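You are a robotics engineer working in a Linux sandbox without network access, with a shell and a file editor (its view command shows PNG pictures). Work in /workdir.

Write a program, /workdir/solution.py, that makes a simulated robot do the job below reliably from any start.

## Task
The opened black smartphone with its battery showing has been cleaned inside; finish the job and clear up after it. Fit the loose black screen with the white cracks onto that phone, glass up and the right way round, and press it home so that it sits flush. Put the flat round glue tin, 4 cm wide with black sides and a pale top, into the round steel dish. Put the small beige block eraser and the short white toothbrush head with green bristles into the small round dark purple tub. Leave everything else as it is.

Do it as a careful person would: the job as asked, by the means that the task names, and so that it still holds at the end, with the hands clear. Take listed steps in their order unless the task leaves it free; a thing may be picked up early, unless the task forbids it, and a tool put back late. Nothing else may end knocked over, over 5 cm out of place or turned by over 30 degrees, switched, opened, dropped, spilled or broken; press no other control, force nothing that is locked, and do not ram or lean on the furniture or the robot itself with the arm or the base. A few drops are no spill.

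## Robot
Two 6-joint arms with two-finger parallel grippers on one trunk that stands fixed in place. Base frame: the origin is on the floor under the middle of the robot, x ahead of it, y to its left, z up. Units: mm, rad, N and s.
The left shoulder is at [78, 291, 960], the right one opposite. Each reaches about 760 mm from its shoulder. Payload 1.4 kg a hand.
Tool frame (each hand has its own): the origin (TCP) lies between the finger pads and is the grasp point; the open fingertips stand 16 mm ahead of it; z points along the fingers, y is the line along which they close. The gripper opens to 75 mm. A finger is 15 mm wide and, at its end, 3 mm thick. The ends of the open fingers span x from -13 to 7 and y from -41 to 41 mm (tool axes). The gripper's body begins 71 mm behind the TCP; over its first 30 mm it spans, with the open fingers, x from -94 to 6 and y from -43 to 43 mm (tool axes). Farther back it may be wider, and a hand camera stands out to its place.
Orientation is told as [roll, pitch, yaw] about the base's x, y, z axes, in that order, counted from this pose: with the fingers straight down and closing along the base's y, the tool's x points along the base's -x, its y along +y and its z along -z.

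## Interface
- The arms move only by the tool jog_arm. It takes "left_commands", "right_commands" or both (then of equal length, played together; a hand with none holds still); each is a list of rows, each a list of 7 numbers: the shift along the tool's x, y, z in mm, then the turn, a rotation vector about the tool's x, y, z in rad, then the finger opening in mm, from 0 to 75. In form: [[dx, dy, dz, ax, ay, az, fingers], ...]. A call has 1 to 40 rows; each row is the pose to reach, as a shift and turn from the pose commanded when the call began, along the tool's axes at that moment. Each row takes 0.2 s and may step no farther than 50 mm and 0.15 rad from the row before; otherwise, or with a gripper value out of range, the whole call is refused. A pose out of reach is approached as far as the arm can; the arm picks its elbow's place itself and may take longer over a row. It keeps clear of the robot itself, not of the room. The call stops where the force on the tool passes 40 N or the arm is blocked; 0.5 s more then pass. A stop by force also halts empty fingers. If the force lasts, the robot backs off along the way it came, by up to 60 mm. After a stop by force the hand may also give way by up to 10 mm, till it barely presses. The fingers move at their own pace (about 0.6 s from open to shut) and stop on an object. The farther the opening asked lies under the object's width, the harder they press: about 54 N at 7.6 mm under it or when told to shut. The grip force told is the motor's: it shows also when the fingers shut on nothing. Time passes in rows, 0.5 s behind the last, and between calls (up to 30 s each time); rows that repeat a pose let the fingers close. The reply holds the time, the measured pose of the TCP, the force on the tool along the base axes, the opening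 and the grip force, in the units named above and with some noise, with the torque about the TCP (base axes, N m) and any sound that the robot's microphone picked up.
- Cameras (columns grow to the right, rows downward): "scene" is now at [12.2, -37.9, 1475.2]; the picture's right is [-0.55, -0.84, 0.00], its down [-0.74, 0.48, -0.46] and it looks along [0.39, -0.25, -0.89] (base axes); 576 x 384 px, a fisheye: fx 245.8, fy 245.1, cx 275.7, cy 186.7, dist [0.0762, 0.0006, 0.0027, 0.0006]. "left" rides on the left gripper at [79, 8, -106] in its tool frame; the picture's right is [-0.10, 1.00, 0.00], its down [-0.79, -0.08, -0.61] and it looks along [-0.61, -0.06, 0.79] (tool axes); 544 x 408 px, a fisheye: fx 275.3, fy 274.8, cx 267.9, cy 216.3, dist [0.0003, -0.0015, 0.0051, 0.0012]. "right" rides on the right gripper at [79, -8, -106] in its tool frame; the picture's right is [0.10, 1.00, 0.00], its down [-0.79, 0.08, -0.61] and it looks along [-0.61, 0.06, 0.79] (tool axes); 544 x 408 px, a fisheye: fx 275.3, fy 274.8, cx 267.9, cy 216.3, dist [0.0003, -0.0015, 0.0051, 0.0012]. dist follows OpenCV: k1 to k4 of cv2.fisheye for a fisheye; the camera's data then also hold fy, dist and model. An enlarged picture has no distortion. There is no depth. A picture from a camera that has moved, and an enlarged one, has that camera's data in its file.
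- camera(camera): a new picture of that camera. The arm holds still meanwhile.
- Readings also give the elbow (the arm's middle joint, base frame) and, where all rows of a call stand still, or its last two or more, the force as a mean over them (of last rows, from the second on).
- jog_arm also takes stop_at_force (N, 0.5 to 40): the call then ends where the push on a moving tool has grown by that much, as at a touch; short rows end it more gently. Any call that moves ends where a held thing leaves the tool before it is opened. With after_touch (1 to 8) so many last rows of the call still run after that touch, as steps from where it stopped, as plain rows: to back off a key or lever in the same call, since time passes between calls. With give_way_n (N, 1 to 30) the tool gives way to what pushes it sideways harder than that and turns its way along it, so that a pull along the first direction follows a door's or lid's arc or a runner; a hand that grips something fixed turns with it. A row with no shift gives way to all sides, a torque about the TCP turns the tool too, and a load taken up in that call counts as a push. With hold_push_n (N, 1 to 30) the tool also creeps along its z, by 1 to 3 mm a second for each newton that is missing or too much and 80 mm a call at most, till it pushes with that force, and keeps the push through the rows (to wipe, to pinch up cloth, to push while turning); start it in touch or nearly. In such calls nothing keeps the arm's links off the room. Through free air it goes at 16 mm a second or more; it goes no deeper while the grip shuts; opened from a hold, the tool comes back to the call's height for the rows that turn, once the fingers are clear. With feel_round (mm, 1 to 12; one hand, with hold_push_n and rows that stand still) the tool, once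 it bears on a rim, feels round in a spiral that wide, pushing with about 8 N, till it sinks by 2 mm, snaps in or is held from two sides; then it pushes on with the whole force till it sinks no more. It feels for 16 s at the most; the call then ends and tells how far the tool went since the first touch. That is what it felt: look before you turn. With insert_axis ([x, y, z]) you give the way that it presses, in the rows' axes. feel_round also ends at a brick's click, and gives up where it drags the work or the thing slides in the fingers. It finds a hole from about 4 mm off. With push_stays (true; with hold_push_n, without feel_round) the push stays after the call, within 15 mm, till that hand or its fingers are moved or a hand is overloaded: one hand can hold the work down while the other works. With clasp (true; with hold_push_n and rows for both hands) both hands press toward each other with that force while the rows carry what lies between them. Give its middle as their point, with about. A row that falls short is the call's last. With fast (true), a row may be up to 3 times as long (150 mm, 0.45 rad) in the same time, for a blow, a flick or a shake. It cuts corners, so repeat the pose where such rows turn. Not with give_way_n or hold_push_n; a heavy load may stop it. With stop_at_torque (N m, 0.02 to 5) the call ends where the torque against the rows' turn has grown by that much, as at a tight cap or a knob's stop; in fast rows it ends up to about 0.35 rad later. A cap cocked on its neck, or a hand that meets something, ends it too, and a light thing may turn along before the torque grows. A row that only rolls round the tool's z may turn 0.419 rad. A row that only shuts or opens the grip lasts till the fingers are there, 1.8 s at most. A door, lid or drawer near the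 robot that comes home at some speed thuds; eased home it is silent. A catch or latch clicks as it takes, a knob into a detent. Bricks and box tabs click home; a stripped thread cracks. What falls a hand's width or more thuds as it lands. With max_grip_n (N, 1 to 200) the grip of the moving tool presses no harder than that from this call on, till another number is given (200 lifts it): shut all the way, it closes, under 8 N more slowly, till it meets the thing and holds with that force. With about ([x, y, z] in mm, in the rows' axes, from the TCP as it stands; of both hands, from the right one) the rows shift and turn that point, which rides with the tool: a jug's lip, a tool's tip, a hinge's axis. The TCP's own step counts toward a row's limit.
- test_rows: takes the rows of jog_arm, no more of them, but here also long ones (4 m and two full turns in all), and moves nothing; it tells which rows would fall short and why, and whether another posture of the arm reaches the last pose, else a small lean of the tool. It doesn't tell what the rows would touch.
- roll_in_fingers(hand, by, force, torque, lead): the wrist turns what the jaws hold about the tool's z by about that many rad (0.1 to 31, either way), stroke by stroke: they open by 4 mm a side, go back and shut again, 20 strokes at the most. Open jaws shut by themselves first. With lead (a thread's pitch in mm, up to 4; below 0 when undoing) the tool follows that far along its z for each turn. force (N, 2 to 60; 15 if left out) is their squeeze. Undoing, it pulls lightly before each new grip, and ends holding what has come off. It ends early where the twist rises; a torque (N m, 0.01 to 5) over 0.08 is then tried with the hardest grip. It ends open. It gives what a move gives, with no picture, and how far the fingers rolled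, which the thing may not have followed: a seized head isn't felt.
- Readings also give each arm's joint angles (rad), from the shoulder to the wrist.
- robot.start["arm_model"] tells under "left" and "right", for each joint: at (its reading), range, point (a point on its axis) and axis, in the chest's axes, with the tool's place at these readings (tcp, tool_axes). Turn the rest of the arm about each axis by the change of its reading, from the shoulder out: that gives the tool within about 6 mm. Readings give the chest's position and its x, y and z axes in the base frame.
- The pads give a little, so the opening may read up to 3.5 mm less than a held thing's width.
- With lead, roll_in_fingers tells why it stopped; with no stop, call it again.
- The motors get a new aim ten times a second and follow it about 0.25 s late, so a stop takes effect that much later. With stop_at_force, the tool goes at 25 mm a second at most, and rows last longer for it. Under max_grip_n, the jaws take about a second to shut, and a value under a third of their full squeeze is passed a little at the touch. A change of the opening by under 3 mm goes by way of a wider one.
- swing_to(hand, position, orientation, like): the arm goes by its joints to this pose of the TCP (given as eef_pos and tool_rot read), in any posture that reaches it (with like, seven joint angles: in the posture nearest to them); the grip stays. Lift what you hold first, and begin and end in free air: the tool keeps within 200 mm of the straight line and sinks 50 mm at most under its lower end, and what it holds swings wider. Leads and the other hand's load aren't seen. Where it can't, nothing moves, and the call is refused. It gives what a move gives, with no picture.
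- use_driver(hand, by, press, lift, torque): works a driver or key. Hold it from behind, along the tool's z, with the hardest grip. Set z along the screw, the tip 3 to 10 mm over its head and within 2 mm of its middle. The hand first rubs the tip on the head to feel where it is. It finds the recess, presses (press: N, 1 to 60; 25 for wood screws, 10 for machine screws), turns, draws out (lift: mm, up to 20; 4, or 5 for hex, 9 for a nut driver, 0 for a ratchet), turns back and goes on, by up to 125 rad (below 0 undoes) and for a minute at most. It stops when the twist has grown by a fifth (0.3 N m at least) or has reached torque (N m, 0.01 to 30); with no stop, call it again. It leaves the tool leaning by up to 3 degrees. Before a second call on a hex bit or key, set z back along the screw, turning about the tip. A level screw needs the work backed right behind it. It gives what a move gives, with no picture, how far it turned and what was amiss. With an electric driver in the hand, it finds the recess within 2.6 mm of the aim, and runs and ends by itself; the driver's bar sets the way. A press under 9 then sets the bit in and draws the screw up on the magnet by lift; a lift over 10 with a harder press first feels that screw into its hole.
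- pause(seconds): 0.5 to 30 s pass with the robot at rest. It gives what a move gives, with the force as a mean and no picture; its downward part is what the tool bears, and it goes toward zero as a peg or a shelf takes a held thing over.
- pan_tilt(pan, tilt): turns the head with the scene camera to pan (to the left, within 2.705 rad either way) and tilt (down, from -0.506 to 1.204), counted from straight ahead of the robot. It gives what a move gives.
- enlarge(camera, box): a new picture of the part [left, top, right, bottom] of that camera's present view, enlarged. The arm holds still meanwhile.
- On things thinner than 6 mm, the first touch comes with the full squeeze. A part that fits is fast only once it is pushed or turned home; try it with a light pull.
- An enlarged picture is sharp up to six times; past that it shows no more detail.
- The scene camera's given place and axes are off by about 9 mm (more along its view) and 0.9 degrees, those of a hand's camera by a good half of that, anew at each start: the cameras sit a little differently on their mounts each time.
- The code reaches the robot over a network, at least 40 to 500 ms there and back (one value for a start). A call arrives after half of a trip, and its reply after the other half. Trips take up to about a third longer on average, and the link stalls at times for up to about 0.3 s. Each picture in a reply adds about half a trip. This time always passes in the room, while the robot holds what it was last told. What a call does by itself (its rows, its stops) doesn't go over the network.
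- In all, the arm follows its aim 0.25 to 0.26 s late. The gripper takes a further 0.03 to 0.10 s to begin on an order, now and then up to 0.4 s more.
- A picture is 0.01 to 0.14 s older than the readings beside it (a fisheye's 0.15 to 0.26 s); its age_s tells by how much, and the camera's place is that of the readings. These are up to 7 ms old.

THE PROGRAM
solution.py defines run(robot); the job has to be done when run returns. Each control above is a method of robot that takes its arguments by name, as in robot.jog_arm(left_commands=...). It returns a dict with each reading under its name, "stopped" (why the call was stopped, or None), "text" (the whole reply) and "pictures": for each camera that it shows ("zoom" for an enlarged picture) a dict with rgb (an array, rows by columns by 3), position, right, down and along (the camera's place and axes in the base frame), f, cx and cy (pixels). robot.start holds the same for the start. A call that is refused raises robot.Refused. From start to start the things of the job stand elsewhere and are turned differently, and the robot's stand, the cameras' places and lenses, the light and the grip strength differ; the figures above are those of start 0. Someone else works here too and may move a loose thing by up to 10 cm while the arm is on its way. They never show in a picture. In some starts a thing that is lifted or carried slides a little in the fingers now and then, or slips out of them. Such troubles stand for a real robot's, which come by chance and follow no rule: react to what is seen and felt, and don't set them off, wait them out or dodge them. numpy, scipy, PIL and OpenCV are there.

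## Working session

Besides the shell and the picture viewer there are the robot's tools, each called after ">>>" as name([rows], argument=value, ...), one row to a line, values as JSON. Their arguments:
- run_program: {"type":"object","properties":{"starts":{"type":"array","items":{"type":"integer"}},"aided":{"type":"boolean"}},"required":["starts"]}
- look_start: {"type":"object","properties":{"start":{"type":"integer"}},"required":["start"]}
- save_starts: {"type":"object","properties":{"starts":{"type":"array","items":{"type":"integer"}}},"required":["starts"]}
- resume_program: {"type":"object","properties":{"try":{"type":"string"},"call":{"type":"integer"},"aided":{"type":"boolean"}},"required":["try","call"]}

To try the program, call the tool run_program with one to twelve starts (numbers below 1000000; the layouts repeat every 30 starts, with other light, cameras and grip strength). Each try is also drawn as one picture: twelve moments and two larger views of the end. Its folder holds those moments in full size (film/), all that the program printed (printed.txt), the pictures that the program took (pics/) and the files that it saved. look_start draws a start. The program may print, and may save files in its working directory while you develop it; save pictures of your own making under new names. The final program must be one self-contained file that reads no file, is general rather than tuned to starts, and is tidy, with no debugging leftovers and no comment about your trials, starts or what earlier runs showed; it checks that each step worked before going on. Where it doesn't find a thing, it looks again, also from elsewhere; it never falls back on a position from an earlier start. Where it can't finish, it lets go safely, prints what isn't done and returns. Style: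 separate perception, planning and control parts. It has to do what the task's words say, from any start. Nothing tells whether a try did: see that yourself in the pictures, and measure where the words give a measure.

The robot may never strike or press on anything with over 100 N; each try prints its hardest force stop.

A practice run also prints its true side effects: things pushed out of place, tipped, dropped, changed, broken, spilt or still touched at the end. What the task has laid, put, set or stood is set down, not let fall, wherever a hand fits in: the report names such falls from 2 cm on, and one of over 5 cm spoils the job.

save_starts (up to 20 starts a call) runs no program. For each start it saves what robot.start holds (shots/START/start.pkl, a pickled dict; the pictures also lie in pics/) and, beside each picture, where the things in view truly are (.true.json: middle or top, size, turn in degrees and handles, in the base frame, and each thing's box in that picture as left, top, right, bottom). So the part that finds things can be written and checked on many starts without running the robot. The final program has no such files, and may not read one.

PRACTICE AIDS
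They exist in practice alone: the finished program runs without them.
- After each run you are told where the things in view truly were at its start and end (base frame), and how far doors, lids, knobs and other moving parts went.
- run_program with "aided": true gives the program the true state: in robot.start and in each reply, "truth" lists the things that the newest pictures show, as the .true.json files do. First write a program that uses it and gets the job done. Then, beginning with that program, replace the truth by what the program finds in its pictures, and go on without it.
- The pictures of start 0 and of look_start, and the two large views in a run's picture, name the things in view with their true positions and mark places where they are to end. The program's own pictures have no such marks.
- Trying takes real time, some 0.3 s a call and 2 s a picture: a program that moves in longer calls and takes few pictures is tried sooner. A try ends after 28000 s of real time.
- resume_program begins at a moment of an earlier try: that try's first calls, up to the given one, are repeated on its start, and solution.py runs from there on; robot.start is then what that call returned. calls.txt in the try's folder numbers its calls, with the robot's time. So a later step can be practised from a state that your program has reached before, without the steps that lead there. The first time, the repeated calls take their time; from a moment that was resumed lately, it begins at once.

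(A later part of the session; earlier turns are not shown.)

>>> run_program(starts=[72,73,75,78,81,82])

```text
start 72: the program ran to its end; ended at 353 s after 184 calls; force stops 0; side effects: none; picture: runs/045_start72/film.png
truly, at the start (base frame, mm): cracked phone middle [459.0, -44.0, 766.0], turned -93.0 degrees; UV glue tin middle [465.0, 95.0, 768.0], turned -90.0 degrees; screw dish top [658.0, 35.0, 784.0], turned -90.0 degrees; rubber eraser middle [581.0, -55.0, 773.0], turned -90.0 degrees; screw tub middle [385.0, 93.0, 781.0], turned 167.0 degrees; toothbrush head middle [523.0, 94.0, 769.0], turned -43.0 degrees; cracked screen middle [383.0, -40.0, 765.0], turned -92.0 degrees; steel spatula middle [408.0, -204.0, 765.0], turned 54.0 degrees; black tweezers arm middle [446.0, -199.0, 767.0], turned to 3.0 degrees (shut 3.0, open 0.0); black tweezers middle [453.0, -195.0, 764.0], turned 29.0 degrees; glue crumb middle [397.0, -269.0, 764.0], turned -90.0 degrees; phone battery middle [458.0, -54.0, 766.0], turned -93.0 degrees; glue syringe middle [499.0, -189.0, 766.0], turned -150.0 degrees; flux syringe plunger middle [437.0, -290.0, 766.0], slid to 0.0 (shut 0.0, open 19.0); data plug middle [391.0, -331.0, 768.0], turned 165.0 degrees; steel spudger middle [492.0, -230.0, 766.0], turned 23.0 degrees
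truly, at the end (base frame, mm): cracked phone middle [459.0, -44.0, 766.0], turned -93.0 degrees; UV glue tin middle [640.0, 39.0, 790.0], turned -159.0 degrees; screw dish top [658.0, 35.0, 784.0], turned -90.0 degrees; rubber eraser middle [387.0, 93.0, 773.0], turned -64.0 degrees; screw tub middle [385.0, 93.0, 781.0], turned 167.0 degrees; toothbrush head middle [386.0, 98.0, 784.0], turned -40.0 degrees; laminator lid middle [486.0, 452.0, 861.0], turned to -0.0 degrees (shut 0.0, open 100.0); data plug middle [391.0, -331.0, 768.0], turned 165.0 degrees; glue crumb middle [397.0, -269.0, 764.0], turned -90.0 degrees; tape wad middle [391.0, 292.0, 761.0], turned -90.0 degrees; contact strip middle [388.0, 279.0, 760.0], turned -90.0 degrees; abrasive pad middle [408.0, -363.0, 767.0], turned -91.0 degrees; contact strip middle [394.0, 277.0, 760.0], turned -90.0 degrees; flux syringe plunger middle [437.0, -290.0, 766.0], slid to 0.0 (shut 0.0, open 19.0); steel spatula middle [408.0, -204.0, 765.0], turned 54.0 degrees; steel tweezers arm middle [463.0, -308.0, 767.0], turned to 3.0 degrees (shut 3.0, open 0.0)
truly, parts that move: black tweezers arm turns from 3 (shut) to 0 (open) degrees: 3 at the start, 3 to 3 on the way, 3 at the end; flux syringe plunger slides from 0 (shut) to 19 (open) mm: 0 at the start, 0 to 0 on the way, 0 at the end; laminator power switch turns from -12 (shut) to 12 (open) degrees: -12 at the start, -12 to -12 on the way, -12 at the end; laminator lid turns from 0 (shut) to 100 (open) degrees: -0 at the start, -0 to -0 on the way, -0 at the end; laminator start button slides from 0 (shut) to 2 (open) mm: -0 at the start, -0 to -0 on the way, -0 at the end; steel tweezers arm turns from 3 (shut) to 0 (open) degrees: 3 at the start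, 3 to 3 on the way, 3 at the end; glue syringe plunger slides from 0 (shut) to 19 (open) mm: 0 at the start, 0 to 0 on the way, 0 at the end
Starting over: the fingers missed the screen
The job is done.

start 73: the program ran to its end; ended at 352 s after 151 calls; force stops 0; side effects: none; picture: runs/045_start73/film.png
truly, at the start (base frame, mm): cracked phone middle [459.0, -94.0, 766.0], turned -93.0 degrees; UV glue tin middle [460.0, 32.0, 768.0], turned 8.0 degrees; screw dish top [658.0, -15.0, 784.0], turned -90.0 degrees; rubber eraser middle [581.0, -105.0, 773.0], turned -90.0 degrees; screw tub middle [390.0, 49.0, 780.0], turned -90.0 degrees; toothbrush head middle [523.0, 44.0, 769.0], turned -43.0 degrees; data plug middle [391.0, -380.0, 768.0], turned 165.0 degrees; abrasive pad middle [408.0, -413.0, 767.0], turned -91.0 degrees; glue crumb middle [397.0, -319.0, 764.0], turned -90.0 degrees; flux syringe plunger middle [437.0, -340.0, 766.0], slid to 0.0 (shut 0.0, open 19.0); back film middle [469.0, -396.0, 766.0], turned -90.0 degrees; steel tweezers arm middle [463.0, -358.0, 767.0], turned to 3.0 degrees (shut 3.0, open 0.0); steel tweezers middle [469.0, -356.0, 764.0], turned 16.0 degrees; tape wad middle [391.0, 242.0, 761.0], turned -90.0 degrees; flux syringe middle [474.0, -329.0, 766.0], turned -164.0 degrees; steel spatula middle [408.0, -254.0, 765.0], turned 54.0 degrees
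truly, at the end (base frame, mm): cracked phone middle [459.0, -94.0, 766.0], turned -93.0 degrees; UV glue tin middle [640.0, -9.0, 790.0], turned 1.0 degrees; screw dish top [658.0, -15.0, 784.0], turned -90.0 degrees; rubber eraser middle [391.0, 49.0, 773.0], turned -44.0 degrees; screw tub middle [390.0, 49.0, 780.0], turned -90.0 degrees; toothbrush head middle [386.0, 54.0, 784.0], turned -43.0 degrees; laminator lid middle [486.0, 402.0, 861.0], turned to -0.0 degrees (shut 0.0, open 100.0); glue crumb middle [397.0, -319.0, 764.0], turned -90.0 degrees; vacuum laminator middle [485.0, 402.0, 806.0], turned -90.0 degrees; data plug middle [391.0, -380.0, 768.0], turned 165.0 degrees; tape wad middle [391.0, 242.0, 761.0], turned -90.0 degrees; steel spatula middle [408.0, -254.0, 765.0], turned 54.0 degrees; contact strip middle [388.0, 229.0, 760.0], turned -90.0 degrees; contact strip middle [393.0, 227.0, 760.0], turned -90.0 degrees
truly, parts that move: flux syringe plunger slides from 0 (shut) to 19 (open) mm: 0 at the start, 0 to 0 on the way, 0 at the end; steel tweezers arm turns from 3 (shut) to 0 (open) degrees: 3 at the start, 3 to 3 on the way, 3 at the end; black tweezers arm turns from 3 (shut) to 0 (open) degrees: 3 at the start, 3 to 3 on the way, 3 at the end; laminator power switch turns from -12 (shut) to 12 (open) degrees: -12 at the start, -12 to -12 on the way, -12 at the end; laminator lid turns from 0 (shut) to 100 (open) degrees: -0 at the start, -0 to -0 on the way, -0 at the end; laminator start button slides from 0 (shut) to 2 (open) mm: -0 at the start, -0 to -0 on the way, -0 at the end; three key slides from 0 (shut) to 1 (open) mm: -0 at the start, -0 to -0 on the way, -0 at the end; six key slides from 0 (shut) to 1 (open) mm: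 -0 at the start, -0 to -0 on the way, -0 at the end
The job is done.

start 75: the program ran to its end; ended at 279 s after 150 calls; force stops 0; side effects: none; picture: runs/045_start75/film.png
truly, at the start (base frame, mm): cracked phone middle [459.0, 6.0, 766.0], turned -93.0 degrees; UV glue tin middle [458.0, 146.0, 768.0], turned -3.0 degrees; screw dish top [658.0, 85.0, 784.0], turned -90.0 degrees; screw tub middle [390.0, 149.0, 780.0], turned -90.0 degrees; toothbrush head middle [523.0, 144.0, 769.0], turned -43.0 degrees; tape wad middle [391.0, 342.0, 761.0], turned -90.0 degrees; backlight panel middle [476.0, 275.0, 761.0], turned -177.0 degrees; abrasive pad middle [408.0, -313.0, 767.0], turned -91.0 degrees; data plug middle [391.0, -281.0, 768.0], turned 165.0 degrees; laminator power switch middle [347.0, 475.0, 809.0], turned to -12.0 degrees (shut -12.0, open 12.0); charging port flex middle [534.0, 166.0, 766.0], turned -118.0 degrees; back film middle [469.0, -296.0, 766.0], turned -90.0 degrees; cracked screen middle [383.0, 10.0, 765.0], turned -92.0 degrees; steel tweezers arm middle [463.0, -258.0, 767.0], turned to 3.0 degrees (shut 3.0, open 0.0); steel tweezers middle [469.0, -256.0, 764.0], turned 16.0 degrees; flux syringe plunger middle [437.0, -240.0, 766.0], slid to 0.0 (shut 0.0, open 19.0)
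truly, at the end (base frame, mm): cracked phone middle [460.0, 6.0, 766.0], turned -94.0 degrees; UV glue tin middle [643.0, 93.0, 790.0], turned 22.0 degrees; screw dish top [658.0, 85.0, 784.0], turned -90.0 degrees; rubber eraser middle [383.0, 151.0, 773.0], turned -86.0 degrees; screw tub middle [390.0, 149.0, 780.0], turned -90.0 degrees; toothbrush head middle [391.0, 155.0, 786.0], turned -35.0 degrees; laminator lid middle [486.0, 502.0, 861.0], turned to -0.0 degrees (shut 0.0, open 100.0); data plug middle [391.0, -281.0, 768.0], turned 165.0 degrees; contact strip middle [388.0, 329.0, 760.0], turned -90.0 degrees; contact strip middle [394.0, 327.0, 760.0], turned -90.0 degrees; tape wad middle [391.0, 342.0, 761.0], turned -90.0 degrees; abrasive pad middle [408.0, -313.0, 767.0], turned -91.0 degrees; glue crumb middle [397.0, -219.0, 764.0], turned -90.0 degrees; flux syringe plunger middle [437.0, -240.0, 766.0], slid to 0.0 (shut 0.0, open 19.0); film tab middle [447.0, 236.0, 760.0], turned -90.0 degrees; steel tweezers arm middle [463.0, -258.0, 767.0], turned to 3.0 degrees (shut 3.0, open 0.0)
truly, parts that move: laminator power switch turns from -12 (shut) to 12 (open) degrees: -12 at the start, -12 to -12 on the way, -12 at the end; steel tweezers arm turns from 3 (shut) to 0 (open) degrees: 3 at the start, 3 to 3 on the way, 3 at the end; flux syringe plunger slides from 0 (shut) to 19 (open) mm: 0 at the start, 0 to 0 on the way, 0 at the end; laminator lid turns from 0 (shut) to 100 (open) degrees: -0 at the start, -0 to -0 on the way, -0 at the end; laminator start button slides from 0 (shut) to 2 (open) mm: -0 at the start, -0 to -0 on the way, -0 at the end; black tweezers arm turns from 3 (shut) to 0 (open) degrees: 3 at the start, 3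 to 3 on the way, 3 at the end; glue syringe plunger slides from 0 (shut) to 19 (open) mm: 0 at the start, 0 to 0 on the way, 0 at the end
The job is done.

start 78: the program ran to its end; ended at 363 s after 182 calls; force stops 0; side effects: none; picture: runs/045_start78/film.png
truly, at the start (base frame, mm): cracked phone middle [459.0, -44.0, 766.0], turned -93.0 degrees; UV glue tin middle [465.0, 95.0, 768.0], turned -90.0 degrees; screw dish top [658.0, 35.0, 784.0], turned -90.0 degrees; rubber eraser middle [581.0, -55.0, 773.0], turned -90.0 degrees; screw tub middle [383.0, 92.0, 781.0], turned 170.0 degrees; toothbrush head middle [523.0, 94.0, 769.0], turned -43.0 degrees; abrasive pad middle [408.0, -363.0, 767.0], turned -91.0 degrees; data plug middle [391.0, -330.0, 768.0], turned 165.0 degrees; tape wad middle [391.0, 292.0, 761.0], turned -90.0 degrees; back film middle [469.0, -346.0, 766.0], turned -90.0 degrees; flux syringe plunger middle [437.0, -290.0, 766.0], slid to 0.0 (shut 0.0, open 19.0); backlight panel middle [476.0, 225.0, 761.0], turned -177.0 degrees; steel tweezers arm middle [463.0, -308.0, 767.0], turned to 3.0 degrees (shut 3.0, open 0.0); steel tweezers middle [469.0, -306.0, 764.0], turned 16.0 degrees; cracked screen middle [383.0, -40.0, 765.0], turned -92.0 degrees; flux syringe middle [474.0, -279.0, 766.0], turned -164.0 degrees
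truly, at the end (base frame, mm): cracked phone middle [461.0, -44.0, 766.0], turned -94.0 degrees; UV glue tin middle [639.0, 39.0, 790.0], turned -156.0 degrees; screw dish top [658.0, 35.0, 784.0], turned -90.0 degrees; rubber eraser middle [382.0, 93.0, 773.0], turned -89.0 degrees; screw tub middle [383.0, 92.0, 781.0], turned 170.0 degrees; toothbrush head middle [383.0, 95.0, 784.0], turned -38.0 degrees; laminator lid middle [486.0, 452.0, 861.0], turned to -0.0 degrees (shut 0.0, open 100.0); tape wad middle [391.0, 292.0, 761.0], turned -90.0 degrees; contact strip middle [388.0, 279.0, 760.0], turned -90.0 degrees; data plug middle [391.0, -330.0, 768.0], turned 165.0 degrees; contact strip middle [393.0, 277.0, 760.0], turned -90.0 degrees; glue crumb middle [397.0, -269.0, 764.0], turned -90.0 degrees; abrasive pad middle [408.0, -363.0, 767.0], turned -91.0 degrees; flux syringe plunger middle [437.0, -290.0, 766.0], slid to 0.0 (shut 0.0, open 19.0); vacuum laminator middle [485.0, 452.0, 806.0], turned -90.0 degrees; steel spatula middle [408.0, -204.0, 765.0], turned 54.0 degrees
truly, parts that move: flux syringe plunger slides from 0 (shut) to 19 (open) mm: 0 at the start, 0 to 0 on the way, 0 at the end; steel tweezers arm turns from 3 (shut) to 0 (open) degrees: 3 at the start, 3 to 3 on the way, 3 at the end; black tweezers arm turns from 3 (shut) to 0 (open) degrees: 3 at the start, 3 to 3 on the way, 3 at the end; laminator power switch turns from -12 (shut) to 12 (open) degrees: -12 at the start, -12 to -12 on the way, -12 at the end; laminator lid turns from 0 (shut) to 100 (open) degrees: -0 at the start, -0 to -0 on the way, -0 at the end; laminator start button slides from 0 (shut) to 2 (open) mm: -0 at the start, -0 to -0 on the way, -0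 at the end; glue syringe plunger slides from 0 (shut) to 19 (open) mm: 0 at the start, 0 to 0 on the way, 0 at the end
Starting over: the eraser has moved
Starting over: the eraser has moved
Starting over: the eraser has moved
The job is done.

start 81: the program ran to its end; ended at 295 s after 156 calls; force stops 0; side effects: none; picture: runs/045_start81/film.png
truly, at the start (base frame, mm): cracked phone middle [409.0, -44.0, 766.0], turned -93.0 degrees; UV glue tin middle [415.0, 95.0, 768.0], turned -90.0 degrees; screw dish top [608.0, 35.0, 784.0], turned -90.0 degrees; rubber eraser middle [531.0, -55.0, 773.0], turned -90.0 degrees; screw tub middle [336.0, 94.0, 781.0], turned -21.0 degrees; toothbrush head middle [473.0, 94.0, 769.0], turned -43.0 degrees; tape wad middle [341.0, 292.0, 761.0], turned -90.0 degrees; backlight panel middle [426.0, 225.0, 761.0], turned -177.0 degrees; laminator power switch middle [297.0, 425.0, 809.0], turned to -12.0 degrees (shut -12.0, open 12.0); charging port flex middle [484.0, 116.0, 766.0], turned -118.0 degrees; laminator lid middle [436.0, 452.0, 861.0], turned to -0.0 degrees (shut 0.0, open 100.0); abrasive pad middle [358.0, -363.0, 767.0], turned -91.0 degrees; lens ring middle [519.0, 113.0, 764.0], turned -90.0 degrees; data plug middle [341.0, -330.0, 768.0], turned 165.0 degrees; laminator start button middle [300.0, 470.0, 810.0], slid to -0.0 (shut 0.0, open 2.0); spray pump middle [635.0, 277.0, 924.0], slid to -0.0 (shut 0.0, open 6.0)
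truly, at the end (base frame, mm): cracked phone middle [409.0, -44.0, 766.0], turned -93.0 degrees; UV glue tin middle [588.0, 22.0, 790.0], turned -106.0 degrees; screw dish top [608.0, 35.0, 784.0], turned -90.0 degrees; rubber eraser middle [337.0, 92.0, 773.0], turned -118.0 degrees; screw tub middle [336.0, 94.0, 781.0], turned -21.0 degrees; toothbrush head middle [337.0, 95.0, 790.0], turned -38.0 degrees; laminator lid middle [436.0, 452.0, 861.0], turned to -0.0 degrees (shut 0.0, open 100.0); tape wad middle [341.0, 292.0, 761.0], turned -90.0 degrees; contact strip middle [338.0, 279.0, 760.0], turned -90.0 degrees; contact strip middle [343.0, 277.0, 760.0], turned -90.0 degrees; spray pump middle [635.0, 277.0, 924.0], slid to -0.0 (shut 0.0, open 6.0); vacuum laminator middle [435.0, 452.0, 806.0], turned -90.0 degrees; data plug middle [341.0, -330.0, 768.0], turned 165.0 degrees; glue crumb middle [347.0, -269.0, 764.0], turned -90.0 degrees; abrasive pad middle [358.0, -363.0, 767.0], turned -91.0 degrees; backlight panel middle [426.0, 225.0, 761.0], turned -177.0 degrees
truly, parts that move: laminator power switch turns from -12 (shut) to 12 (open) degrees: -12 at the start, -12 to -12 on the way, -12 at the end; laminator lid turns from 0 (shut) to 100 (open) degrees: -0 at the start, -0 to -0 on the way, -0 at the end; laminator start button slides from 0 (shut) to 2 (open) mm: -0 at the start, -0 to -0 on the way, -0 at the end; spray pump slides from 0 (shut) to 6 (open) mm: -0 at the start, -0 to -0 on the way, -0 at the end; flux syringe plunger slides from 0 (shut) to 19 (open) mm: 0 at the start, 0 to 0 on the way, 0 at the end; steel tweezers arm turns from 3 (shut) to 0 (open) degrees: 3 at the start, 3 to 3 on the way, 3 at the end; black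 tweezers arm turns from 3 (shut) to 0 (open) degrees: 3 at the start, 3 to 3 on the way, 3 at the end; glue syringe plunger slides from 0 (shut) to 19 (open) mm: 0 at the start, 0 to 0 on the way, 0 at the end
The job is done.

start 82: the program ran to its end; ended at 422 s after 202 calls; force stops 0; side effects: none; picture: runs/045_start82/film.png
truly, at the start (base frame, mm): cracked phone middle [459.0, -44.0, 766.0], turned -93.0 degrees; UV glue tin middle [465.0, 95.0, 768.0], turned -90.0 degrees; screw dish top [658.0, 35.0, 784.0], turned -90.0 degrees; rubber eraser middle [581.0, -55.0, 773.0], turned -90.0 degrees; screw tub middle [386.0, 97.0, 781.0], turned 155.0 degrees; toothbrush head middle [523.0, 94.0, 769.0], turned -43.0 degrees; abrasive pad middle [408.0, -363.0, 767.0], turned -91.0 degrees; data plug middle [391.0, -330.0, 768.0], turned 165.0 degrees; tape wad middle [391.0, 292.0, 761.0], turned -90.0 degrees; cracked screen middle [383.0, -40.0, 765.0], turned -92.0 degrees; backlight panel middle [476.0, 225.0, 761.0], turned -177.0 degrees; charging port flex middle [534.0, 116.0, 766.0], turned -118.0 degrees; flux syringe plunger middle [437.0, -290.0, 766.0], slid to 0.0 (shut 0.0, open 19.0); back film middle [469.0, -346.0, 766.0], turned -90.0 degrees; steel tweezers arm middle [463.0, -308.0, 767.0], turned to 3.0 degrees (shut 3.0, open 0.0); steel tweezers middle [469.0, -306.0, 764.0], turned 16.0 degrees
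truly, at the end (base frame, mm): cracked phone middle [459.0, -44.0, 766.0], turned -93.0 degrees; UV glue tin middle [637.0, 25.0, 790.0], turned -123.0 degrees; screw dish top [658.0, 35.0, 784.0], turned -90.0 degrees; rubber eraser middle [386.0, 98.0, 773.0], turned -64.0 degrees; screw tub middle [386.0, 98.0, 781.0], turned 155.0 degrees; toothbrush head middle [387.0, 98.0, 790.0], turned -29.0 degrees; laminator lid middle [486.0, 452.0, 861.0], turned to -0.0 degrees (shut 0.0, open 100.0); data plug middle [391.0, -330.0, 768.0], turned 165.0 degrees; glue crumb middle [397.0, -269.0, 764.0], turned -90.0 degrees; abrasive pad middle [408.0, -363.0, 767.0], turned -91.0 degrees; flux syringe plunger middle [437.0, -290.0, 766.0], slid to 0.0 (shut 0.0, open 19.0); steel spatula middle [408.0, -204.0, 765.0], turned 54.0 degrees; tape wad middle [391.0, 292.0, 761.0], turned -90.0 degrees; steel tweezers arm middle [463.0, -308.0, 767.0], turned to 3.0 degrees (shut 3.0, open 0.0); contact strip middle [388.0, 279.0, 760.0], turned -90.0 degrees; contact strip middle [393.0, 277.0, 760.0], turned -90.0 degrees
truly, parts that move: flux syringe plunger slides from 0 (shut) to 19 (open) mm: 0 at the start, 0 to 0 on the way, 0 at the end; steel tweezers arm turns from 3 (shut) to 0 (open) degrees: 3 at the start, 3 to 3 on the way, 3 at the end; black tweezers arm turns from 3 (shut) to 0 (open) degrees: 3 at the start, 3 to 3 on the way, 3 at the end; laminator power switch turns from -12 (shut) to 12 (open) degrees: -12 at the start, -12 to -12 on the way, -12 at the end; laminator lid turns from 0 (shut) to 100 (open) degrees: -0 at the start, -0 to -0 on the way, -0 at the end; laminator start button slides from 0 (shut) to 2 (open) mm: -0 at the start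, -0 to -0 on the way, -0 at the end; glue syringe plunger slides from 0 (shut) to 19 (open) mm: 0 at the start, 0 to 0 on the way, 0 at the end
Starting over: the tin has moved
Starting over: stopped in row 9 (left hand): the held thing left the tool; the commanded pose is now the measured one
Starting over: stopped in row 10 (left hand): the held thing left the tool; the commanded pose is now the measured one
The job is done.
```

```bash
cd /workdir; ls; ls parts; wc -l parts/*; cat mkfinal.sh; grep -n "has moved" -r runs/045_start78/say.txt | head; 
```

```text
__pycache__
a.py
b.py
brief.sh
dev.py
e.py
ed.py
endcheck.py
mk.sh
mkfinal.sh
mont.py
parts
pics
runs
shots
solution.py
start0
t1.py
t10.py
t11.py
t12.py
t13.py
t14.py
t15.py
t16.py
t17.py
t18.py
t19.py
t2.py
t3.py
t4.py
t5.py
t6.py
t7.py
t8.py
t9.py
tab.py
tplan.py
v
x_drop.py
x_look.py
base0.py
e1.py
e2.py
e3.py
e4.py
e5.py
e6.py
e7.py
e8.py
e9.py
p0_geom.py
p1_view.py
p2_outline.py
p3_locate.py
p4_find.py
p5_arm.py
p6_plan.py
p7_hand.py
p8_job.py
x_debug.py
   101 parts/base0.py
    21 parts/e1.py
    32 parts/e2.py
    27 parts/e3.py
    36 parts/e4.py
    72 parts/e5.py
    88 parts/e6.py
    34 parts/e7.py
    20 parts/e8.py
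    27 parts/e9.py
    94 parts/p0_geom.py
   102 parts/p1_view.py
   120 parts/p2_outline.py
   140 parts/p3_locate.py
   440 parts/p4_find.py
   102 parts/p5_arm.py
   269 parts/p6_plan.py
   277 parts/p7_hand.py
   416 parts/p8_job.py
    44 parts/x_debug.py
  2462 total
#!/bin/bash
cd /workdir; cat parts/p[0-9]*.py | grep -v '#dbg *$' > solution.py; python3 -m py_compile solution.py && cp solution.py v/final_latest.py; wc -l solution.py
49:HALTED the eraser has moved
56:HALTED the eraser has moved
63:HALTED the eraser has moved
```

```bash
cd /workdir; mkdir -p v/parts_run045; cp parts/* v/parts_run045/; cat runs/045_start78/say.txt | cut -c1-220 | head -150
```

```text
calib 0.91 [  78.9    8.5 -103.5]
calib 0.9 [  84.9   -8.9 -110.6]
SURVEY screen [395 -48 766  88] phone [471 -51 770  87] tin [477  87 774   0] eraser [598 -64 772   0] brush [533  88 766 -42] tub [395  83 797   0] dish [669  27 812   0]
  scores slab phone 0.84/1.00 slab screen 0.72/0.99 slab screen 0.77/0.99 slab phone 0.74/1.00 tin 0.82 eraser 0.75 brush 0.90 tub 0.59 dish 0.45 tin 0.03 fallen_tin 0.03 in_eraser 0.01 in_brush 0.00
locate 86 [-6.6  8.  10.6 -0.8  1.1 -2.7]
  cal left [-0.1  0.1  0.  -1.  -0.6  2.7] [ 8.6 -3.8 -1.5] left [ 0. -0. -0.]
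locate 109 [-14.4   2.4   7.9  -2.6   2.3  -5.2]
  cal right [ 0.2 -0.1 -0.  -2.4  1.2 -5.2] [ 2.6 -1.8  0.2] left [ 0. -0.  0.]
PLAN screen ('right', 0.0) [395.3 -47.6 766.3   0.    0.   88.4] [471.4 -51.4 770.   -0.2   0.1  86.7]
locate 127 [ 1.8 -4.   1.1  0.2 -0.1 -0.1]
  cal right [ 0.4  0.3 -0.  -2.5  0.6 -4.9] [ 4.6 -6.8  1.5] left [-0.2 -0.7 -0.9]
see [ 69 100] ds [-0.5 -0.9 -1.6  1.2  0.6  0.1] dp [-0.2 -0.2 -0.5 -0.1] rel [-0.9 75.5 -4.   1.8 -0.   1.9]
see [ 73 100] ds [ 0.1  0.8  0.7  0.1  0.3 -0.1] dp [-0.   0.7 -0.3  0.1] rel [-0.8 75.5 -3.1  1.9  0.6  1.7]
on glass [ 0.  -1.2 -1.6]
see [ 73 100] ds [-0.1  0.   0.3 -0.2  0.3 -0. ] dp [-0.2 -1.7  0.4 -0.1] rel [-0.8 77.2 -3.1  1.6  0.7  1.8]
closing at [0.2 0.7 3.8] 
width 69.3
see [ 67 100] ds [ 0.7  0.2  1.3  0.   0.7 -0. ] dp [ 0.  -0.5 -0.3 -0.1] rel [-2.  77.7 13.1  2.1  1.8  1.8]
see [94  0] ds [ 0.4 -0.3 -2.9  0.1 -1.7  0. ] dp [0. 0. 0. 0.] rel [-8.6 -0.3 10.8  0.3 -1.5  0. ]
held [  0.   -0.1 -13.7   0.5  -0.4   0.1] 
see [96 99] ds [ 0.2 -0.1 -0.   0.1 -0.  -0. ] dp [1.  0.9 0.2 0.4] rel [10.  -1.3 10.2  0.4 -0.2 -0.6]
see [ 94 100] ds [-0.1  0.   0.1 -0.1  0.  -0.1] dp [-1.5 -1.1  0.3 -0.2] rel [1.7 1.8 4.8 0.1 0.1 0.1]
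see [ 94 100] ds [-0.  -0.1 -0.1 -0.  -0.1 -0. ] dp [-0.2 -0.2  0.2 -0.2] rel [ 0.7  0.5  4.8  0.1 -0.   0.1]
down 
laid 
!! 126.8 None ['heard: snap']
pressed 1 [-0.1 -2.1  2.3] [-4.2, -2.4, 3.0] 
SURVEY screen [473 -52 772  87] tin [477  87 774   0] eraser [598 -64 772   0] brush [533  88 766 -44] tub [395  83 797   0] dish [669  27 812   0]
  scores slab screen 0.82/1.00 tin 0.81 eraser 0.75 brush 0.89 tub 0.59 dish 0.45 tin 0.03 fallen_tin 0.03 in_eraser 0.01 in_brush 0.00
PLAN tin ('left', np.float64(0.73), 0.35, 0)
locate 116 [-0.1  1.2 -1.  -0.   0.7  1. ]
  cal left [-0.8  0.1  0.  -0.7 -0.4  1.5] [ 7.9 -9.4 -0.7] left [-0.5 -0.   0.9]
sight tin d [0.3 0.1 0. ] mis 0.4
close [0.3 0.5 0. ]
bare 0.0
at grip [-1.  -1.1 -0. ] toe [479.   87.1 765.9] 
width 40.8 
carried [653.8  34.2 840.3] 
holder dish None
bare 0.0
lowered [-1.1 -0.3 -2.1] [654.3  33.2 801.1] low 787.050804620425 
let go 
SURVEY screen [473 -52 772  87] tin [671  32 774   0] eraser [598 -64 772   0] brush [532  88 766 -42] tub [395  83 797   0] dish [669  27 812   0]
  scores tin 0.68 tin 0.94 slab screen 0.82/1.00 tin 0.92 eraser 0.75 brush 0.89 tub 0.59 dish 0.46 tin 0.84 in_eraser 0.01 in_brush 0.00
PLAN eraser ('right', np.float64(0.43), 0.5, 0)
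locate 117 [-2.6  0.9 -1.6  0.7  0.5  0.4]
  cal right [ 0.3  0.4 -0.1 -2.3  0.4 -5. ] [ 4.8 -7.   2.2] left [-0.6 -1.1  0.3]
sight eraser d [-31.  21.  16.] mis 53.6
HALTED the eraser has moved
SURVEY screen [473 -52 772  87] tin [671  32 774   0] eraser [598 -64 772   0] brush [532  88 766 -42] tub [395  83 797   0] dish [669  27 812   0]
  scores eraser 0.59 slab screen 0.82/1.00 tin 0.92 eraser 0.75 brush 0.89 tub 0.59 dish 0.46 tin 0.84 in_eraser 0.01 in_brush 0.00
PLAN eraser ('right', np.float64(0.43), 0.6, 1)
locate 113 [-4.2  0.8 -1.6  0.3  1.   0.6]
  cal right [ 0.4  0.4 -0.1 -2.2  0.1 -5. ] [ 6.  -8.3  2.9] left [-0.4 -1.9  0.5]
sight eraser d [-32.2  19.7  16. ] mis 53.6
HALTED the eraser has moved
SURVEY screen [473 -52 772  87] tin [671  32 774   0] eraser [598 -64 772   0] brush [532  88 766 -42] tub [395  83 797   0] dish [669  27 812   0]
  scores eraser 0.61 slab screen 0.82/1.00 tin 0.93 eraser 0.75 brush 0.89 tub 0.59 dish 0.46 tin 0.84 in_eraser 0.01 in_brush 0.00
PLAN eraser ('right', np.float64(0.43), 0.7, 2)
locate 112 [-2.3 -0.2 -1.7  0.1  0.5  0.3]
  cal right [ 0.4  0.5 -0.  -2.2 -0.1 -5. ] [ 6.2 -9.1  3.4] left [-0.8 -1.5  0.1]
sight eraser d [-33.2  19.5  16. ] mis 54.7
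HALTED the eraser has moved
SURVEY screen [473 -52 772  87] tin [671  32 774   0] eraser [598 -64 772   0] brush [532  88 766 -42] tub [395  83 797   0] dish [669  27 812   0]
  scores eraser 0.68 slab screen 0.82/1.00 tin 0.93 eraser 0.75 brush 0.89 tub 0.59 dish 0.46 tin 0.84 in_eraser 0.01 in_brush 0.00
PLAN eraser ('left', np.float64(-0.58), 0.7, 2)
locate 99 [-3.5 -2.3  0.1  0.8 -0.1 -0.1]
  cal left [-0.4  0.5  0.  -0.9 -0.4  2.2] [ 8.2 -5.7  0.9] left [-0.2 -0.6 -1.2]
sight eraser d [-3.9  0.2  4.7] mis 0.5
close [ 0.8 -0.4 -0. ]
bare 0.0
at grip [ 0.9 -0.1  2.4] toe [592.  -65.  769.3] 
width 27.3 
carried [395.3  80.5 823.2] 
holder tub [-0.7  0.4  0. ]
lowered [ 0.  -0.1  0.6] [394.9  80.5 779.3] low 771.0418067855089 
let go 
SURVEY screen [473 -52 772  87] tin [671  32 774   0] eraser [397  85 772   0] brush [532  88 766 -42] tub [395  83 797   0] dish [669  27 812   0]
  scores eraser 0.66 eraser 0.64 tub 0.51 slab screen 0.82/1.00 tin 0.93 eraser 0.50 brush 0.89 tub 0.59 dish 0.46 tin 0.85 in_eraser 1.45 in_brush 0.00
PLAN brush ('left', 0, 0.5, 0)
locate 94 [ 0.3 -1.5 -0.7 -1.  -0.4 -0.4]
  cal left [-0.4  0.7  0.1 -1.1 -0.8  2.2] [ 8.4 -4.9  2.4] left [-0.6 -0.2  0.4]
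sight brush d [ 1.1 -1.8  1.3] mis 1.0
close [-2.   0.2  0. ]
bare 0.03
at grip [1.  0.9 0.3] toe [530.1  89.2 763.5] 
width 5.1 
carried [388.8  87.9 835.8] 
holder tub [-3.8 -0.4 -0. ]
lowered [-0.2  0.4 -0. ] [386.3  87.4 797.4] low 776.4913313471776 
let go 
changed 0.0
SURVEY screen [473 -52 772  87] tin [671  32 774   0] brush [402  92 766 -42] tub [395  83 797   0] dish [669  27 812   0]
  scores brush 0.76 brush 0.87 tub 0.45 slab screen 0.82/1.00 tin 0.92 eraser 0.23 fallen_eraser 0.62 brush 0.61 tub 0.57 dish 0.46 tin 0.84 in_eraser 1.01 in_brush 0.82
```

```bash
cd /workdir; cat parts/p8_job.py
```

```text
# ======================================================================
# Control: the job
# ======================================================================

class Head:
    """Takes sharp overview pictures of the bench; its camera's pose sets the map's frame."""

    SPOTS = [(x, y, MAT) for x in (400, 620) for y in (-200, 0, 200)]

    def __init__(self, robot):
        self.robot = robot
        robot.pan_tilt(pan=0.0, tilt=1.0)
        self.wide = View(robot.camera(camera="scene")["pictures"]["scene"])
        self.boxes = [box_round(self.wide, [spot], 50) for spot in self.SPOTS]
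        self.first_colours = None

    def survey(self):
        views = [View(self.robot.enlarge(camera="scene", box=box)["pictures"]["zoom"]) for box in self.boxes]
        if self.first_colours is None:
            self.wide.pose = levelled_pose(views, Survey.CENTRE, Survey.HALF)
        for view in views:
            view.pose = self.wide.pose
        KEEP('tiles', views)  #dbg
        survey = Survey(views, self.first_colours)
        self.first_colours = survey.first_colours
        SURVEY(survey)  #dbg
        return survey


class Stowing:
    """One try at putting a small thing into its holder."""

    def __init__(self, hand, item, plan, survey, obstacles):
        self.hand, self.item, self.plan, self.survey, self.obstacles = hand, item, plan, survey, obstacles
        self.held, self.taken_at = None, None

    def run(self):
        self.take()
        try:
            self.put()
        except TROUBLE:
            if self.hand.still_holding():
                self.put_back()
            raise

    def grip(self, frame, height=0.0):
        return raised(grip_pose(self.item, frame, self.plan.hold, self.plan.grip_yaw, self.plan.grip_tilt), height)

    def see_from_above(self):
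        """The thing's pose, from a hand's picture and the survey's together."""
        item, mapped = self.item, self.survey.things[self.item.name]
        view = self.hand.located_picture(self.survey.map)
        seen = find(item.name, [view], mapped[:3, 3], item.span)
        KEEP('sight', item.name, view, self.hand.pose(), mapped, seen, (), self.hand.mount)  #dbg
        if seen is None:
            raise Halted(f"the {item.name} is not where it was")
        frame, mismatch = triangulate(seen, view.pose[:3, 3], mapped, self.survey.eyes[item.name], item.noise)
        SAY('sight', item.name, 'd', frame[:3, 3] - mapped[:3, 3], 'mis', round(mismatch, 1))  #dbg
        if mismatch > 8:
            raise Halted(f"the {item.name} has moved")
        return frame

    def see_closely(self, frame):
        """The thing's pose once more, from just over it."""
        item, view = self.item, self.hand.picture()
        seen = find(item.name, [view], frame[:3, 3], item.span, frame[2, 3])
        KEEP('close', item.name, view, self.hand.pose(), frame, seen)  #dbg
        SAY('close: not seen' if seen is None else 'close %s' % (seen[:3, 3] - frame[:3, 3]).round(1))  #dbg
        seen = frame if seen is None else slid(seen, view.pose[:3, 3], frame[2, 3])
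        if apart(seen, frame) > 10 or bare(view, seen, 4) > 0.7:
            raise Halted(f"the {item.name} has moved")
        return seen

    def see_holder(self):
        name = self.item.holder
        mapped, view = self.survey.things[name], self.hand.picture(self.held)
        seen = find(name, [view], mapped[:3, 3], 65) if name == "tub" else None
        KEEP('holder', name, view, self.hand.pose(), mapped, seen)  #dbg
        SAY('holder', name, None if seen is None else seen[:3, 3] - mapped[:3, 3])  #dbg
        if seen is not None and apart(seen, mapped) < 10:
            return between(mapped, seen, 0.5)
        if bare(view, mapped, RADII[name] - 6) > 0.25:
            raise Halted(f"the {name} has moved")
        return mapped

    def take(self):
        hand, item = self.hand, self.item
        hand.opening = item.opening
        hover = look_height(self.plan.grip_tilt)
        hand.reach_out(self.grip(self.survey.things[item.name], hover + 44))
        frame = self.see_from_above()
        hand.move(self.grip(frame, hover), pace=12)
        frame = self.see_closely(frame)
        hand.settle(self.grip(frame, item.depth + 5), 1.5, pace=8)
        free_sag = hand.sag.copy()
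        hand.move(self.grip(frame, -self.plan.deeper), pace=5, learn=0)
        hand.settle(self.grip(frame, -self.plan.deeper), 1.2, tries=4)
        hand.sag = free_sag
        KEEP('grasp', item.name, hand.picture(), hand.pose(), frame)  #dbg
        SAY('at grip', hand.miss(self.grip(frame))[:3], 'toe', apply(hand.pose(), TOE), TR(hand, item.name))  #dbg
        hand.fingers(0, force=20, rows=6)
        SAY('width', hand.width(), TR(hand, item.name))  #dbg
        if not item.least - 4.5 < hand.width() < item.width + 8:
            hand.fingers(item.opening)
            raise Halted(f"the fingers missed the {item.name}")
        self.taken_at = hand.pose()
        self.held = apply(inverse(hand.pose()) @ frame, item.body)
        self.held[:, 1] -= self.held[:, 1].mean()
        hand.leave_place()

    def carry(self, goal):
        """Carries the thing low over the bench to a pose, or to just above it."""
        points = np.vstack([gripper_points(self.item.width), self.held])
        self.hand.move(*self.obstacles.way(self.hand.pose(), goal, points), pace=18)
        self.check_hold()

    def check_hold(self):
        if not self.hand.holding():
            raise Halted(f"the {self.item.name} has slipped out")

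    def put(self):
        hand, item = self.hand, self.item
        holder = self.survey.things[item.holder]
        height = holder[2, 3] + 8 - apply(holder @ self.plan.release, self.held)[:, 2].min()
        self.carry(raised(holder @ self.plan.release, height))
        SAY('carried', apply(hand.pose(), self.held).mean(0), TR(hand, item.name))  #dbg
        release = self.see_holder() @ self.plan.release
        hand.settle(raised(release, height - 3), 1.5, pace=8, tries=3)
        self.check_hold()
        hand.move(release, pace=6, learn=0)
        hand.settle(release, 2.5, tries=2)
        KEEP('release', item.name, hand.picture(), hand.pose(), self.held)  #dbg
        SAY('lowered', hand.miss(release)[:3], apply(hand.pose(), self.held).mean(0), 'low', apply(hand.pose(), self.held)[:, 2].min(), TR(hand, item.name, item.holder))  #dbg
        hand.let_go()
        SAY('let go', TR(hand, item.name, item.holder))  #dbg

    def put_back(self):
        self.carry(self.taken_at)
        self.hand.move(raised(self.taken_at, 2), pace=5, learn=0)


class Fitting:
    """One try at laying the screen on the phone and pressing it home."""

    # How far the screen's and the phone's poses may be off at a look.
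    LOOSE = [5, 5, 4, 0.03, 0.012, 0.05], [4, 4, 3, 0.008, 0.008, 0.03]
    LIFTED = [4, 1.5, 2, 0.03, 0.06, 0.02], [3, 3, 2, 0.005, 0.005, 0.02]
    CARRIED = [0.4, 0.4, 1.5, 0.01, 0.02, 0.005], [4, 4, 2, 0.005, 0.005, 0.02]
    HOVERING = [0.3, 0.3, 0.7, 0.005, 0.01, 0.004], [1.5, 1.2, 0.7, 0.002, 0.002, 0.006]

    NARROW = 64.0

    def __init__(self, hand, end, tilt, bench_map, screen, phone):
        self.hand, self.tilt, self.map = hand, tilt, bench_map
        self.screen, self.phone = screen @ end, phone @ end
        self.held, self.taken_at = None, None
        self.snaps_before = hand.snaps

    def run(self):
        self.approach()
        if apart(self.screen, self.phone) < 2.5:
            self.press()
        if not self.home():
            self.take()
            try:
                self.lay()
            except TROUBLE:
                if self.hand.still_holding():
                    self.put_back()
                raise
            self.press()

    def home(self):
        return self.hand.snaps > self.snaps_before

    def over(self, frame, height, along=0.0):
        return over(frame, height, along, self.tilt)

    def offset(self):
        """The screen's place and yaw as counted from the phone."""
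        gap = inverse(self.phone) @ self.screen
        return np.r_[gap[:3, 3], yaw_of(gap)]

    def see(self, spreads, reaches, wide=None):
        """Looks at the screen and the phone; tells for each what share of its edge was found."""
        hand = self.hand
        if self.held is not None:
            if not hand.holding():
                raise Halted("the screen has slipped out")
            self.screen = hand.pose() @ self.held
        wide = wide or hand.picture()
        views = [wide, hand.enlarged(wide, corners(self.screen, (185, 75)))]
        frames, shares = fit_pair(views, [self.screen, self.phone], spreads, reaches)
        KEEP('see', views, hand.pose(), [self.screen, self.phone], frames, shares, self.held, spreads, reaches)  #dbg
        SAY('see', np.round(100 * np.array(shares)).astype(int), 'ds', six(inverse(self.screen) @ frames[0]), 'dp', six(inverse(self.phone) @ frames[1])[[0, 1, 2, 5]], 'rel', six(inverse(frames[1]) @ frames[0]))  #dbg
        self.screen, self.phone = (new if share > 0.4 else old
                                   for old, new, share in zip((self.screen, self.phone), frames, shares))
        if self.held is not None:
            self.held = inverse(hand.pose()) @ self.screen
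        return shares

    def approach(self):
        hand = self.hand
        hand.opening = self.NARROW
        hand.reach_out(self.over(self.screen, 60, 20))
        wide = hand.located_picture(self.map)
        screen_share, phone_share = self.see(self.LOOSE, (6, 3, 1.5, 1), wide)
        if max(screen_share, phone_share * (apart(self.screen, self.phone) < 5)) < 0.4:
            raise Halted("the screen is not where it was")

    def line_up(self):
        hand = self.hand
        hand.opening = self.NARROW
        for _ in range(3):
            hand.settle(self.over(self.screen, 6.5), 1.0, pace=10)
            if max(self.see(self.LOOSE, (5, 3, 1.5, 1))) < 0.4:
                raise Halted("the screen is not where it was")
            miss = np.abs(hand.miss(self.over(self.screen, 6.5)))
            if miss[1] < 1.2 and miss[3:].max() < 0.015:
                break

    def take(self):
        """Spreads the fingertips just over the glass, so that they find even a narrow gap at its edge, and grips it."""
        hand = self.hand
        self.line_up()
        hand.nudge(self.over(self.screen, 3.2), 0, 2)
        hand.settle(self.over(self.screen, 0.8), (2.0, 1.2, 0.8), tries=3)
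        SAY('on glass', hand.miss(self.over(self.screen, 0))[:3])  #dbg
        hand.fingers(OPEN)
        self.see(self.LIFTED, (4, 2, 1))
        for height in (-2.3, -4.5, -5.8):
            hand.nudge(self.over(self.screen, height), 0, 2)
        self.close_on_edges()
        self.taken_at = hand.pose()
        self.held = inverse(hand.pose()) @ self.screen
        self.held[1:3, 3] = 0, np.clip(self.held[2, 3], 12, 15)
        hand.rise(max(PHONE_TOP + 15 - self.screen[2, 3], 12), pace=4)

    def close_on_edges(self):
        """Shuts the fingers; where they catch the phone under the screen as well, they try again a little higher."""
        hand = self.hand
        for _ in range(5):
            SAY('closing at', hand.miss(self.over(self.screen, 0))[:3], TR(hand, 'phone', 'screen'))  #dbg
            hand.fingers(55, force=20, rows=6)
            SAY('width', hand.width())  #dbg
            if hand.width() < 66:
                break
            if hand.width() < 70.4:
                return
            depth = hand.miss(self.over(self.screen, 0))[2]
            hand.fingers(OPEN)
            hand.settle(self.over(self.screen, max(0.8 - depth, -2.0)), (1.5, 1.0, 0.4), tries=4)
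        raise Halted("the fingers missed the screen")

    def above(self, height, along=0.0):
        """The tool's pose that holds the screen's top face at a height over the phone."""
        return self.phone @ pose(None, (along, 0, height)) @ inverse(self.held)

    def lay(self):
        """Shows the camera the screen's near end, then the phone's, and lines the two up just over the rim."""
        hand = self.hand
        self.see(self.LIFTED, (5, 3, 2, 1))
        hand.move(self.above(16, -8), pace=10)
        self.see((self.LIFTED[0], self.HOVERING[1]), (5, 3, 2, 1))
        SAY('held', six(pose(DOWN) @ self.held), TR(hand, 'phone', 'screen'))  #dbg
        hand.move(self.above(12, 12), pace=6)
        if self.see(self.CARRIED, (9, 5, 2, 1))[1] < 0.5:
            raise Halted("the phone is not where it was")
        for _ in range(6):
            hand.settle(self.above(5.8, 0.4), (0.6, 0.6, 1.2), pace=4, tries=5)
            self.see(self.HOVERING, (3, 1.5, 1))
            along, across, height, yaw = self.offset()
            if abs(along - 0.3) < 0.9 and abs(across) < 0.9 and height < 7.5 and abs(yaw) < 0.012:
                break
        SAY('down', TR(hand, 'phone', 'screen'))  #dbg
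        hand.let_go()
        self.held = None
        hand.rise(10, pace=4)
        SAY('laid', TR(hand, 'phone', 'screen'))  #dbg

    def put_back(self):
        self.hand.move(raised(self.taken_at, 19), pace=10)
        self.hand.move(raised(self.taken_at, 3), pace=4, learn=0)

    def press(self):
        """Presses the glass till it snaps in; the soft arm turns each mm of aim beyond it into about a newton."""
        hand = self.hand
        hand.fingers(30.0)
        hand.move(self.over(self.phone, 10), pace=8)
        for depth in (7, 14):
            hand.move(self.over(self.phone, -depth), pace=3, learn=0)
            SAY('pressed', hand.snaps, hand.miss(self.over(self.phone, 2))[:3], hand.reply[hand.side + '_ft_force'], TR(hand, 'phone', 'screen'))  #dbg
            if self.home():
                break
        hand.rise(12, pace=6)


class Job:
    """Runs the steps, looks at the outcome of each, and tries again where it is not as wanted."""

    TRIES = 6

    def __init__(self, robot):
        self.robot, self.head, self.survey = robot, None, None
        self.hands = {side: Hand(robot, side) for side in ("left", "right")}
        self.undone = {"screen": "the screen is not pressed home on the phone"}
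        self.undone.update({item.name: f"the {item.name} is not in the {item.holder}" for item in ITEMS})

    def run(self):
        self.get_ready()
        if self.fit_screen():
            del self.undone["screen"]
        for item in ITEMS * 2:
            if item.name in self.undone and self.stow(item):
                del self.undone[item.name]

    def get_ready(self):
        """Clears the view, maps the bench, and lets each hand find its place on that map."""
        for hand in self.hands.values():
            hand.get_ready()
        self.head = Head(self.robot)
        self.survey = self.head.survey()
        for hand in self.hands.values():
            self.look_out(hand, lambda view: bool(hand.calibration.fixes))

    def arms(self):
        return {side: hand.arm for side, hand in self.hands.items() if hand.calibration.fixes}

    def look_out(self, hand, enough):
        """Takes pictures from high over the bench till one of them is enough."""
        try:
            for number, place in enumerate(lookouts(hand.arm)):
                (hand.move if number else hand.reach_out)(place)
                if enough(hand.located_picture(self.survey.map)):
                    break
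        except TROUBLE as reason:
            print("Could not look from there:", reason)
        hand.withdraw()

    def seek(self, settled):
        """Looks again with the head, then with each hand, till settled() holds; tells whether it does."""
        def enough(view):
            self.survey.add([view])
            SURVEY(self.survey)  #dbg
            return settled()

        if not settled():
            self.survey = self.head.survey()
        for side in self.arms():
            if not settled():
                self.look_out(self.hands[side], enough)
        return settled()

    def attempt(self, action):
        """Runs one try of a step, clears the view of the bench and surveys the outcome."""
        try:
            action.run()
        except TROUBLE as reason:
            print("Starting over:", reason)
            SAY('HALTED', reason)  #dbg
        action.hand.withdraw()
        self.survey = self.head.survey()

    def screen_and_phone(self, last_phone):
        """Their poses, or None; a phone that the screen has come to cover is where it was last seen."""
        screen, phone = (self.survey.things.get(name) for name in ("screen", "phone"))
        if (screen is None or phone is None) and last_phone is not None:
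            phone = last_phone if phone is None else phone
            screen = find_screen_on(self.survey.newest, phone)
        return None if screen is None or phone is None else (resting(screen, phone), phone)

    def fit_screen(self):
        phone = None
        for _ in range(self.TRIES):
            if not self.seek(lambda: self.screen_and_phone(phone) is not None):
                return False
            screen, phone = self.screen_and_phone(phone)
            plan = plan_fitting(self.arms(), screen, phone)
            SAY('PLAN screen', plan and (plan[0], plan[2]), six(screen), six(phone))  #dbg
            if plan is None:
                return False
            side, end, tilt = plan
            fitting = Fitting(self.hands[side], end, tilt, self.survey.map, screen, phone)
            self.attempt(fitting)
            if fitting.home():
                return True
            phone = laid_flat(fitting.phone @ end, PHONE_TOP)
        return False

    def stow(self, item):
        failed = []
        for tries_left in range(self.TRIES, -1, -1):
            if not self.seek(lambda: item.name in self.survey.stowed or self.survey.lies_outside(item.name)):
                return False
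            if item.name in self.survey.stowed:
                return True
            obstacles = Obstacles(self.survey, item.name)
            plan = plan_transfer(self.arms(), item, self.survey, obstacles, failed) if tries_left else None
            SAY('PLAN', item.name, plan and (plan.side, round(plan.grip_yaw, 2), plan.grip_tilt, plan.deeper))  #dbg
            if plan is None:
                return False
            self.attempt(Stowing(self.hands[plan.side], item, plan, self.survey, obstacles))
            failed.append(plan)


def run(robot):
    job = Job(robot)
    try:
        job.run()
    except TROUBLE as reason:
        print("Giving up:", reason)
        for hand in job.hands.values():
            hand.withdraw()
    print("Not done: " + "; ".join(job.undone.values()) if job.undone else "The job is done.")
```

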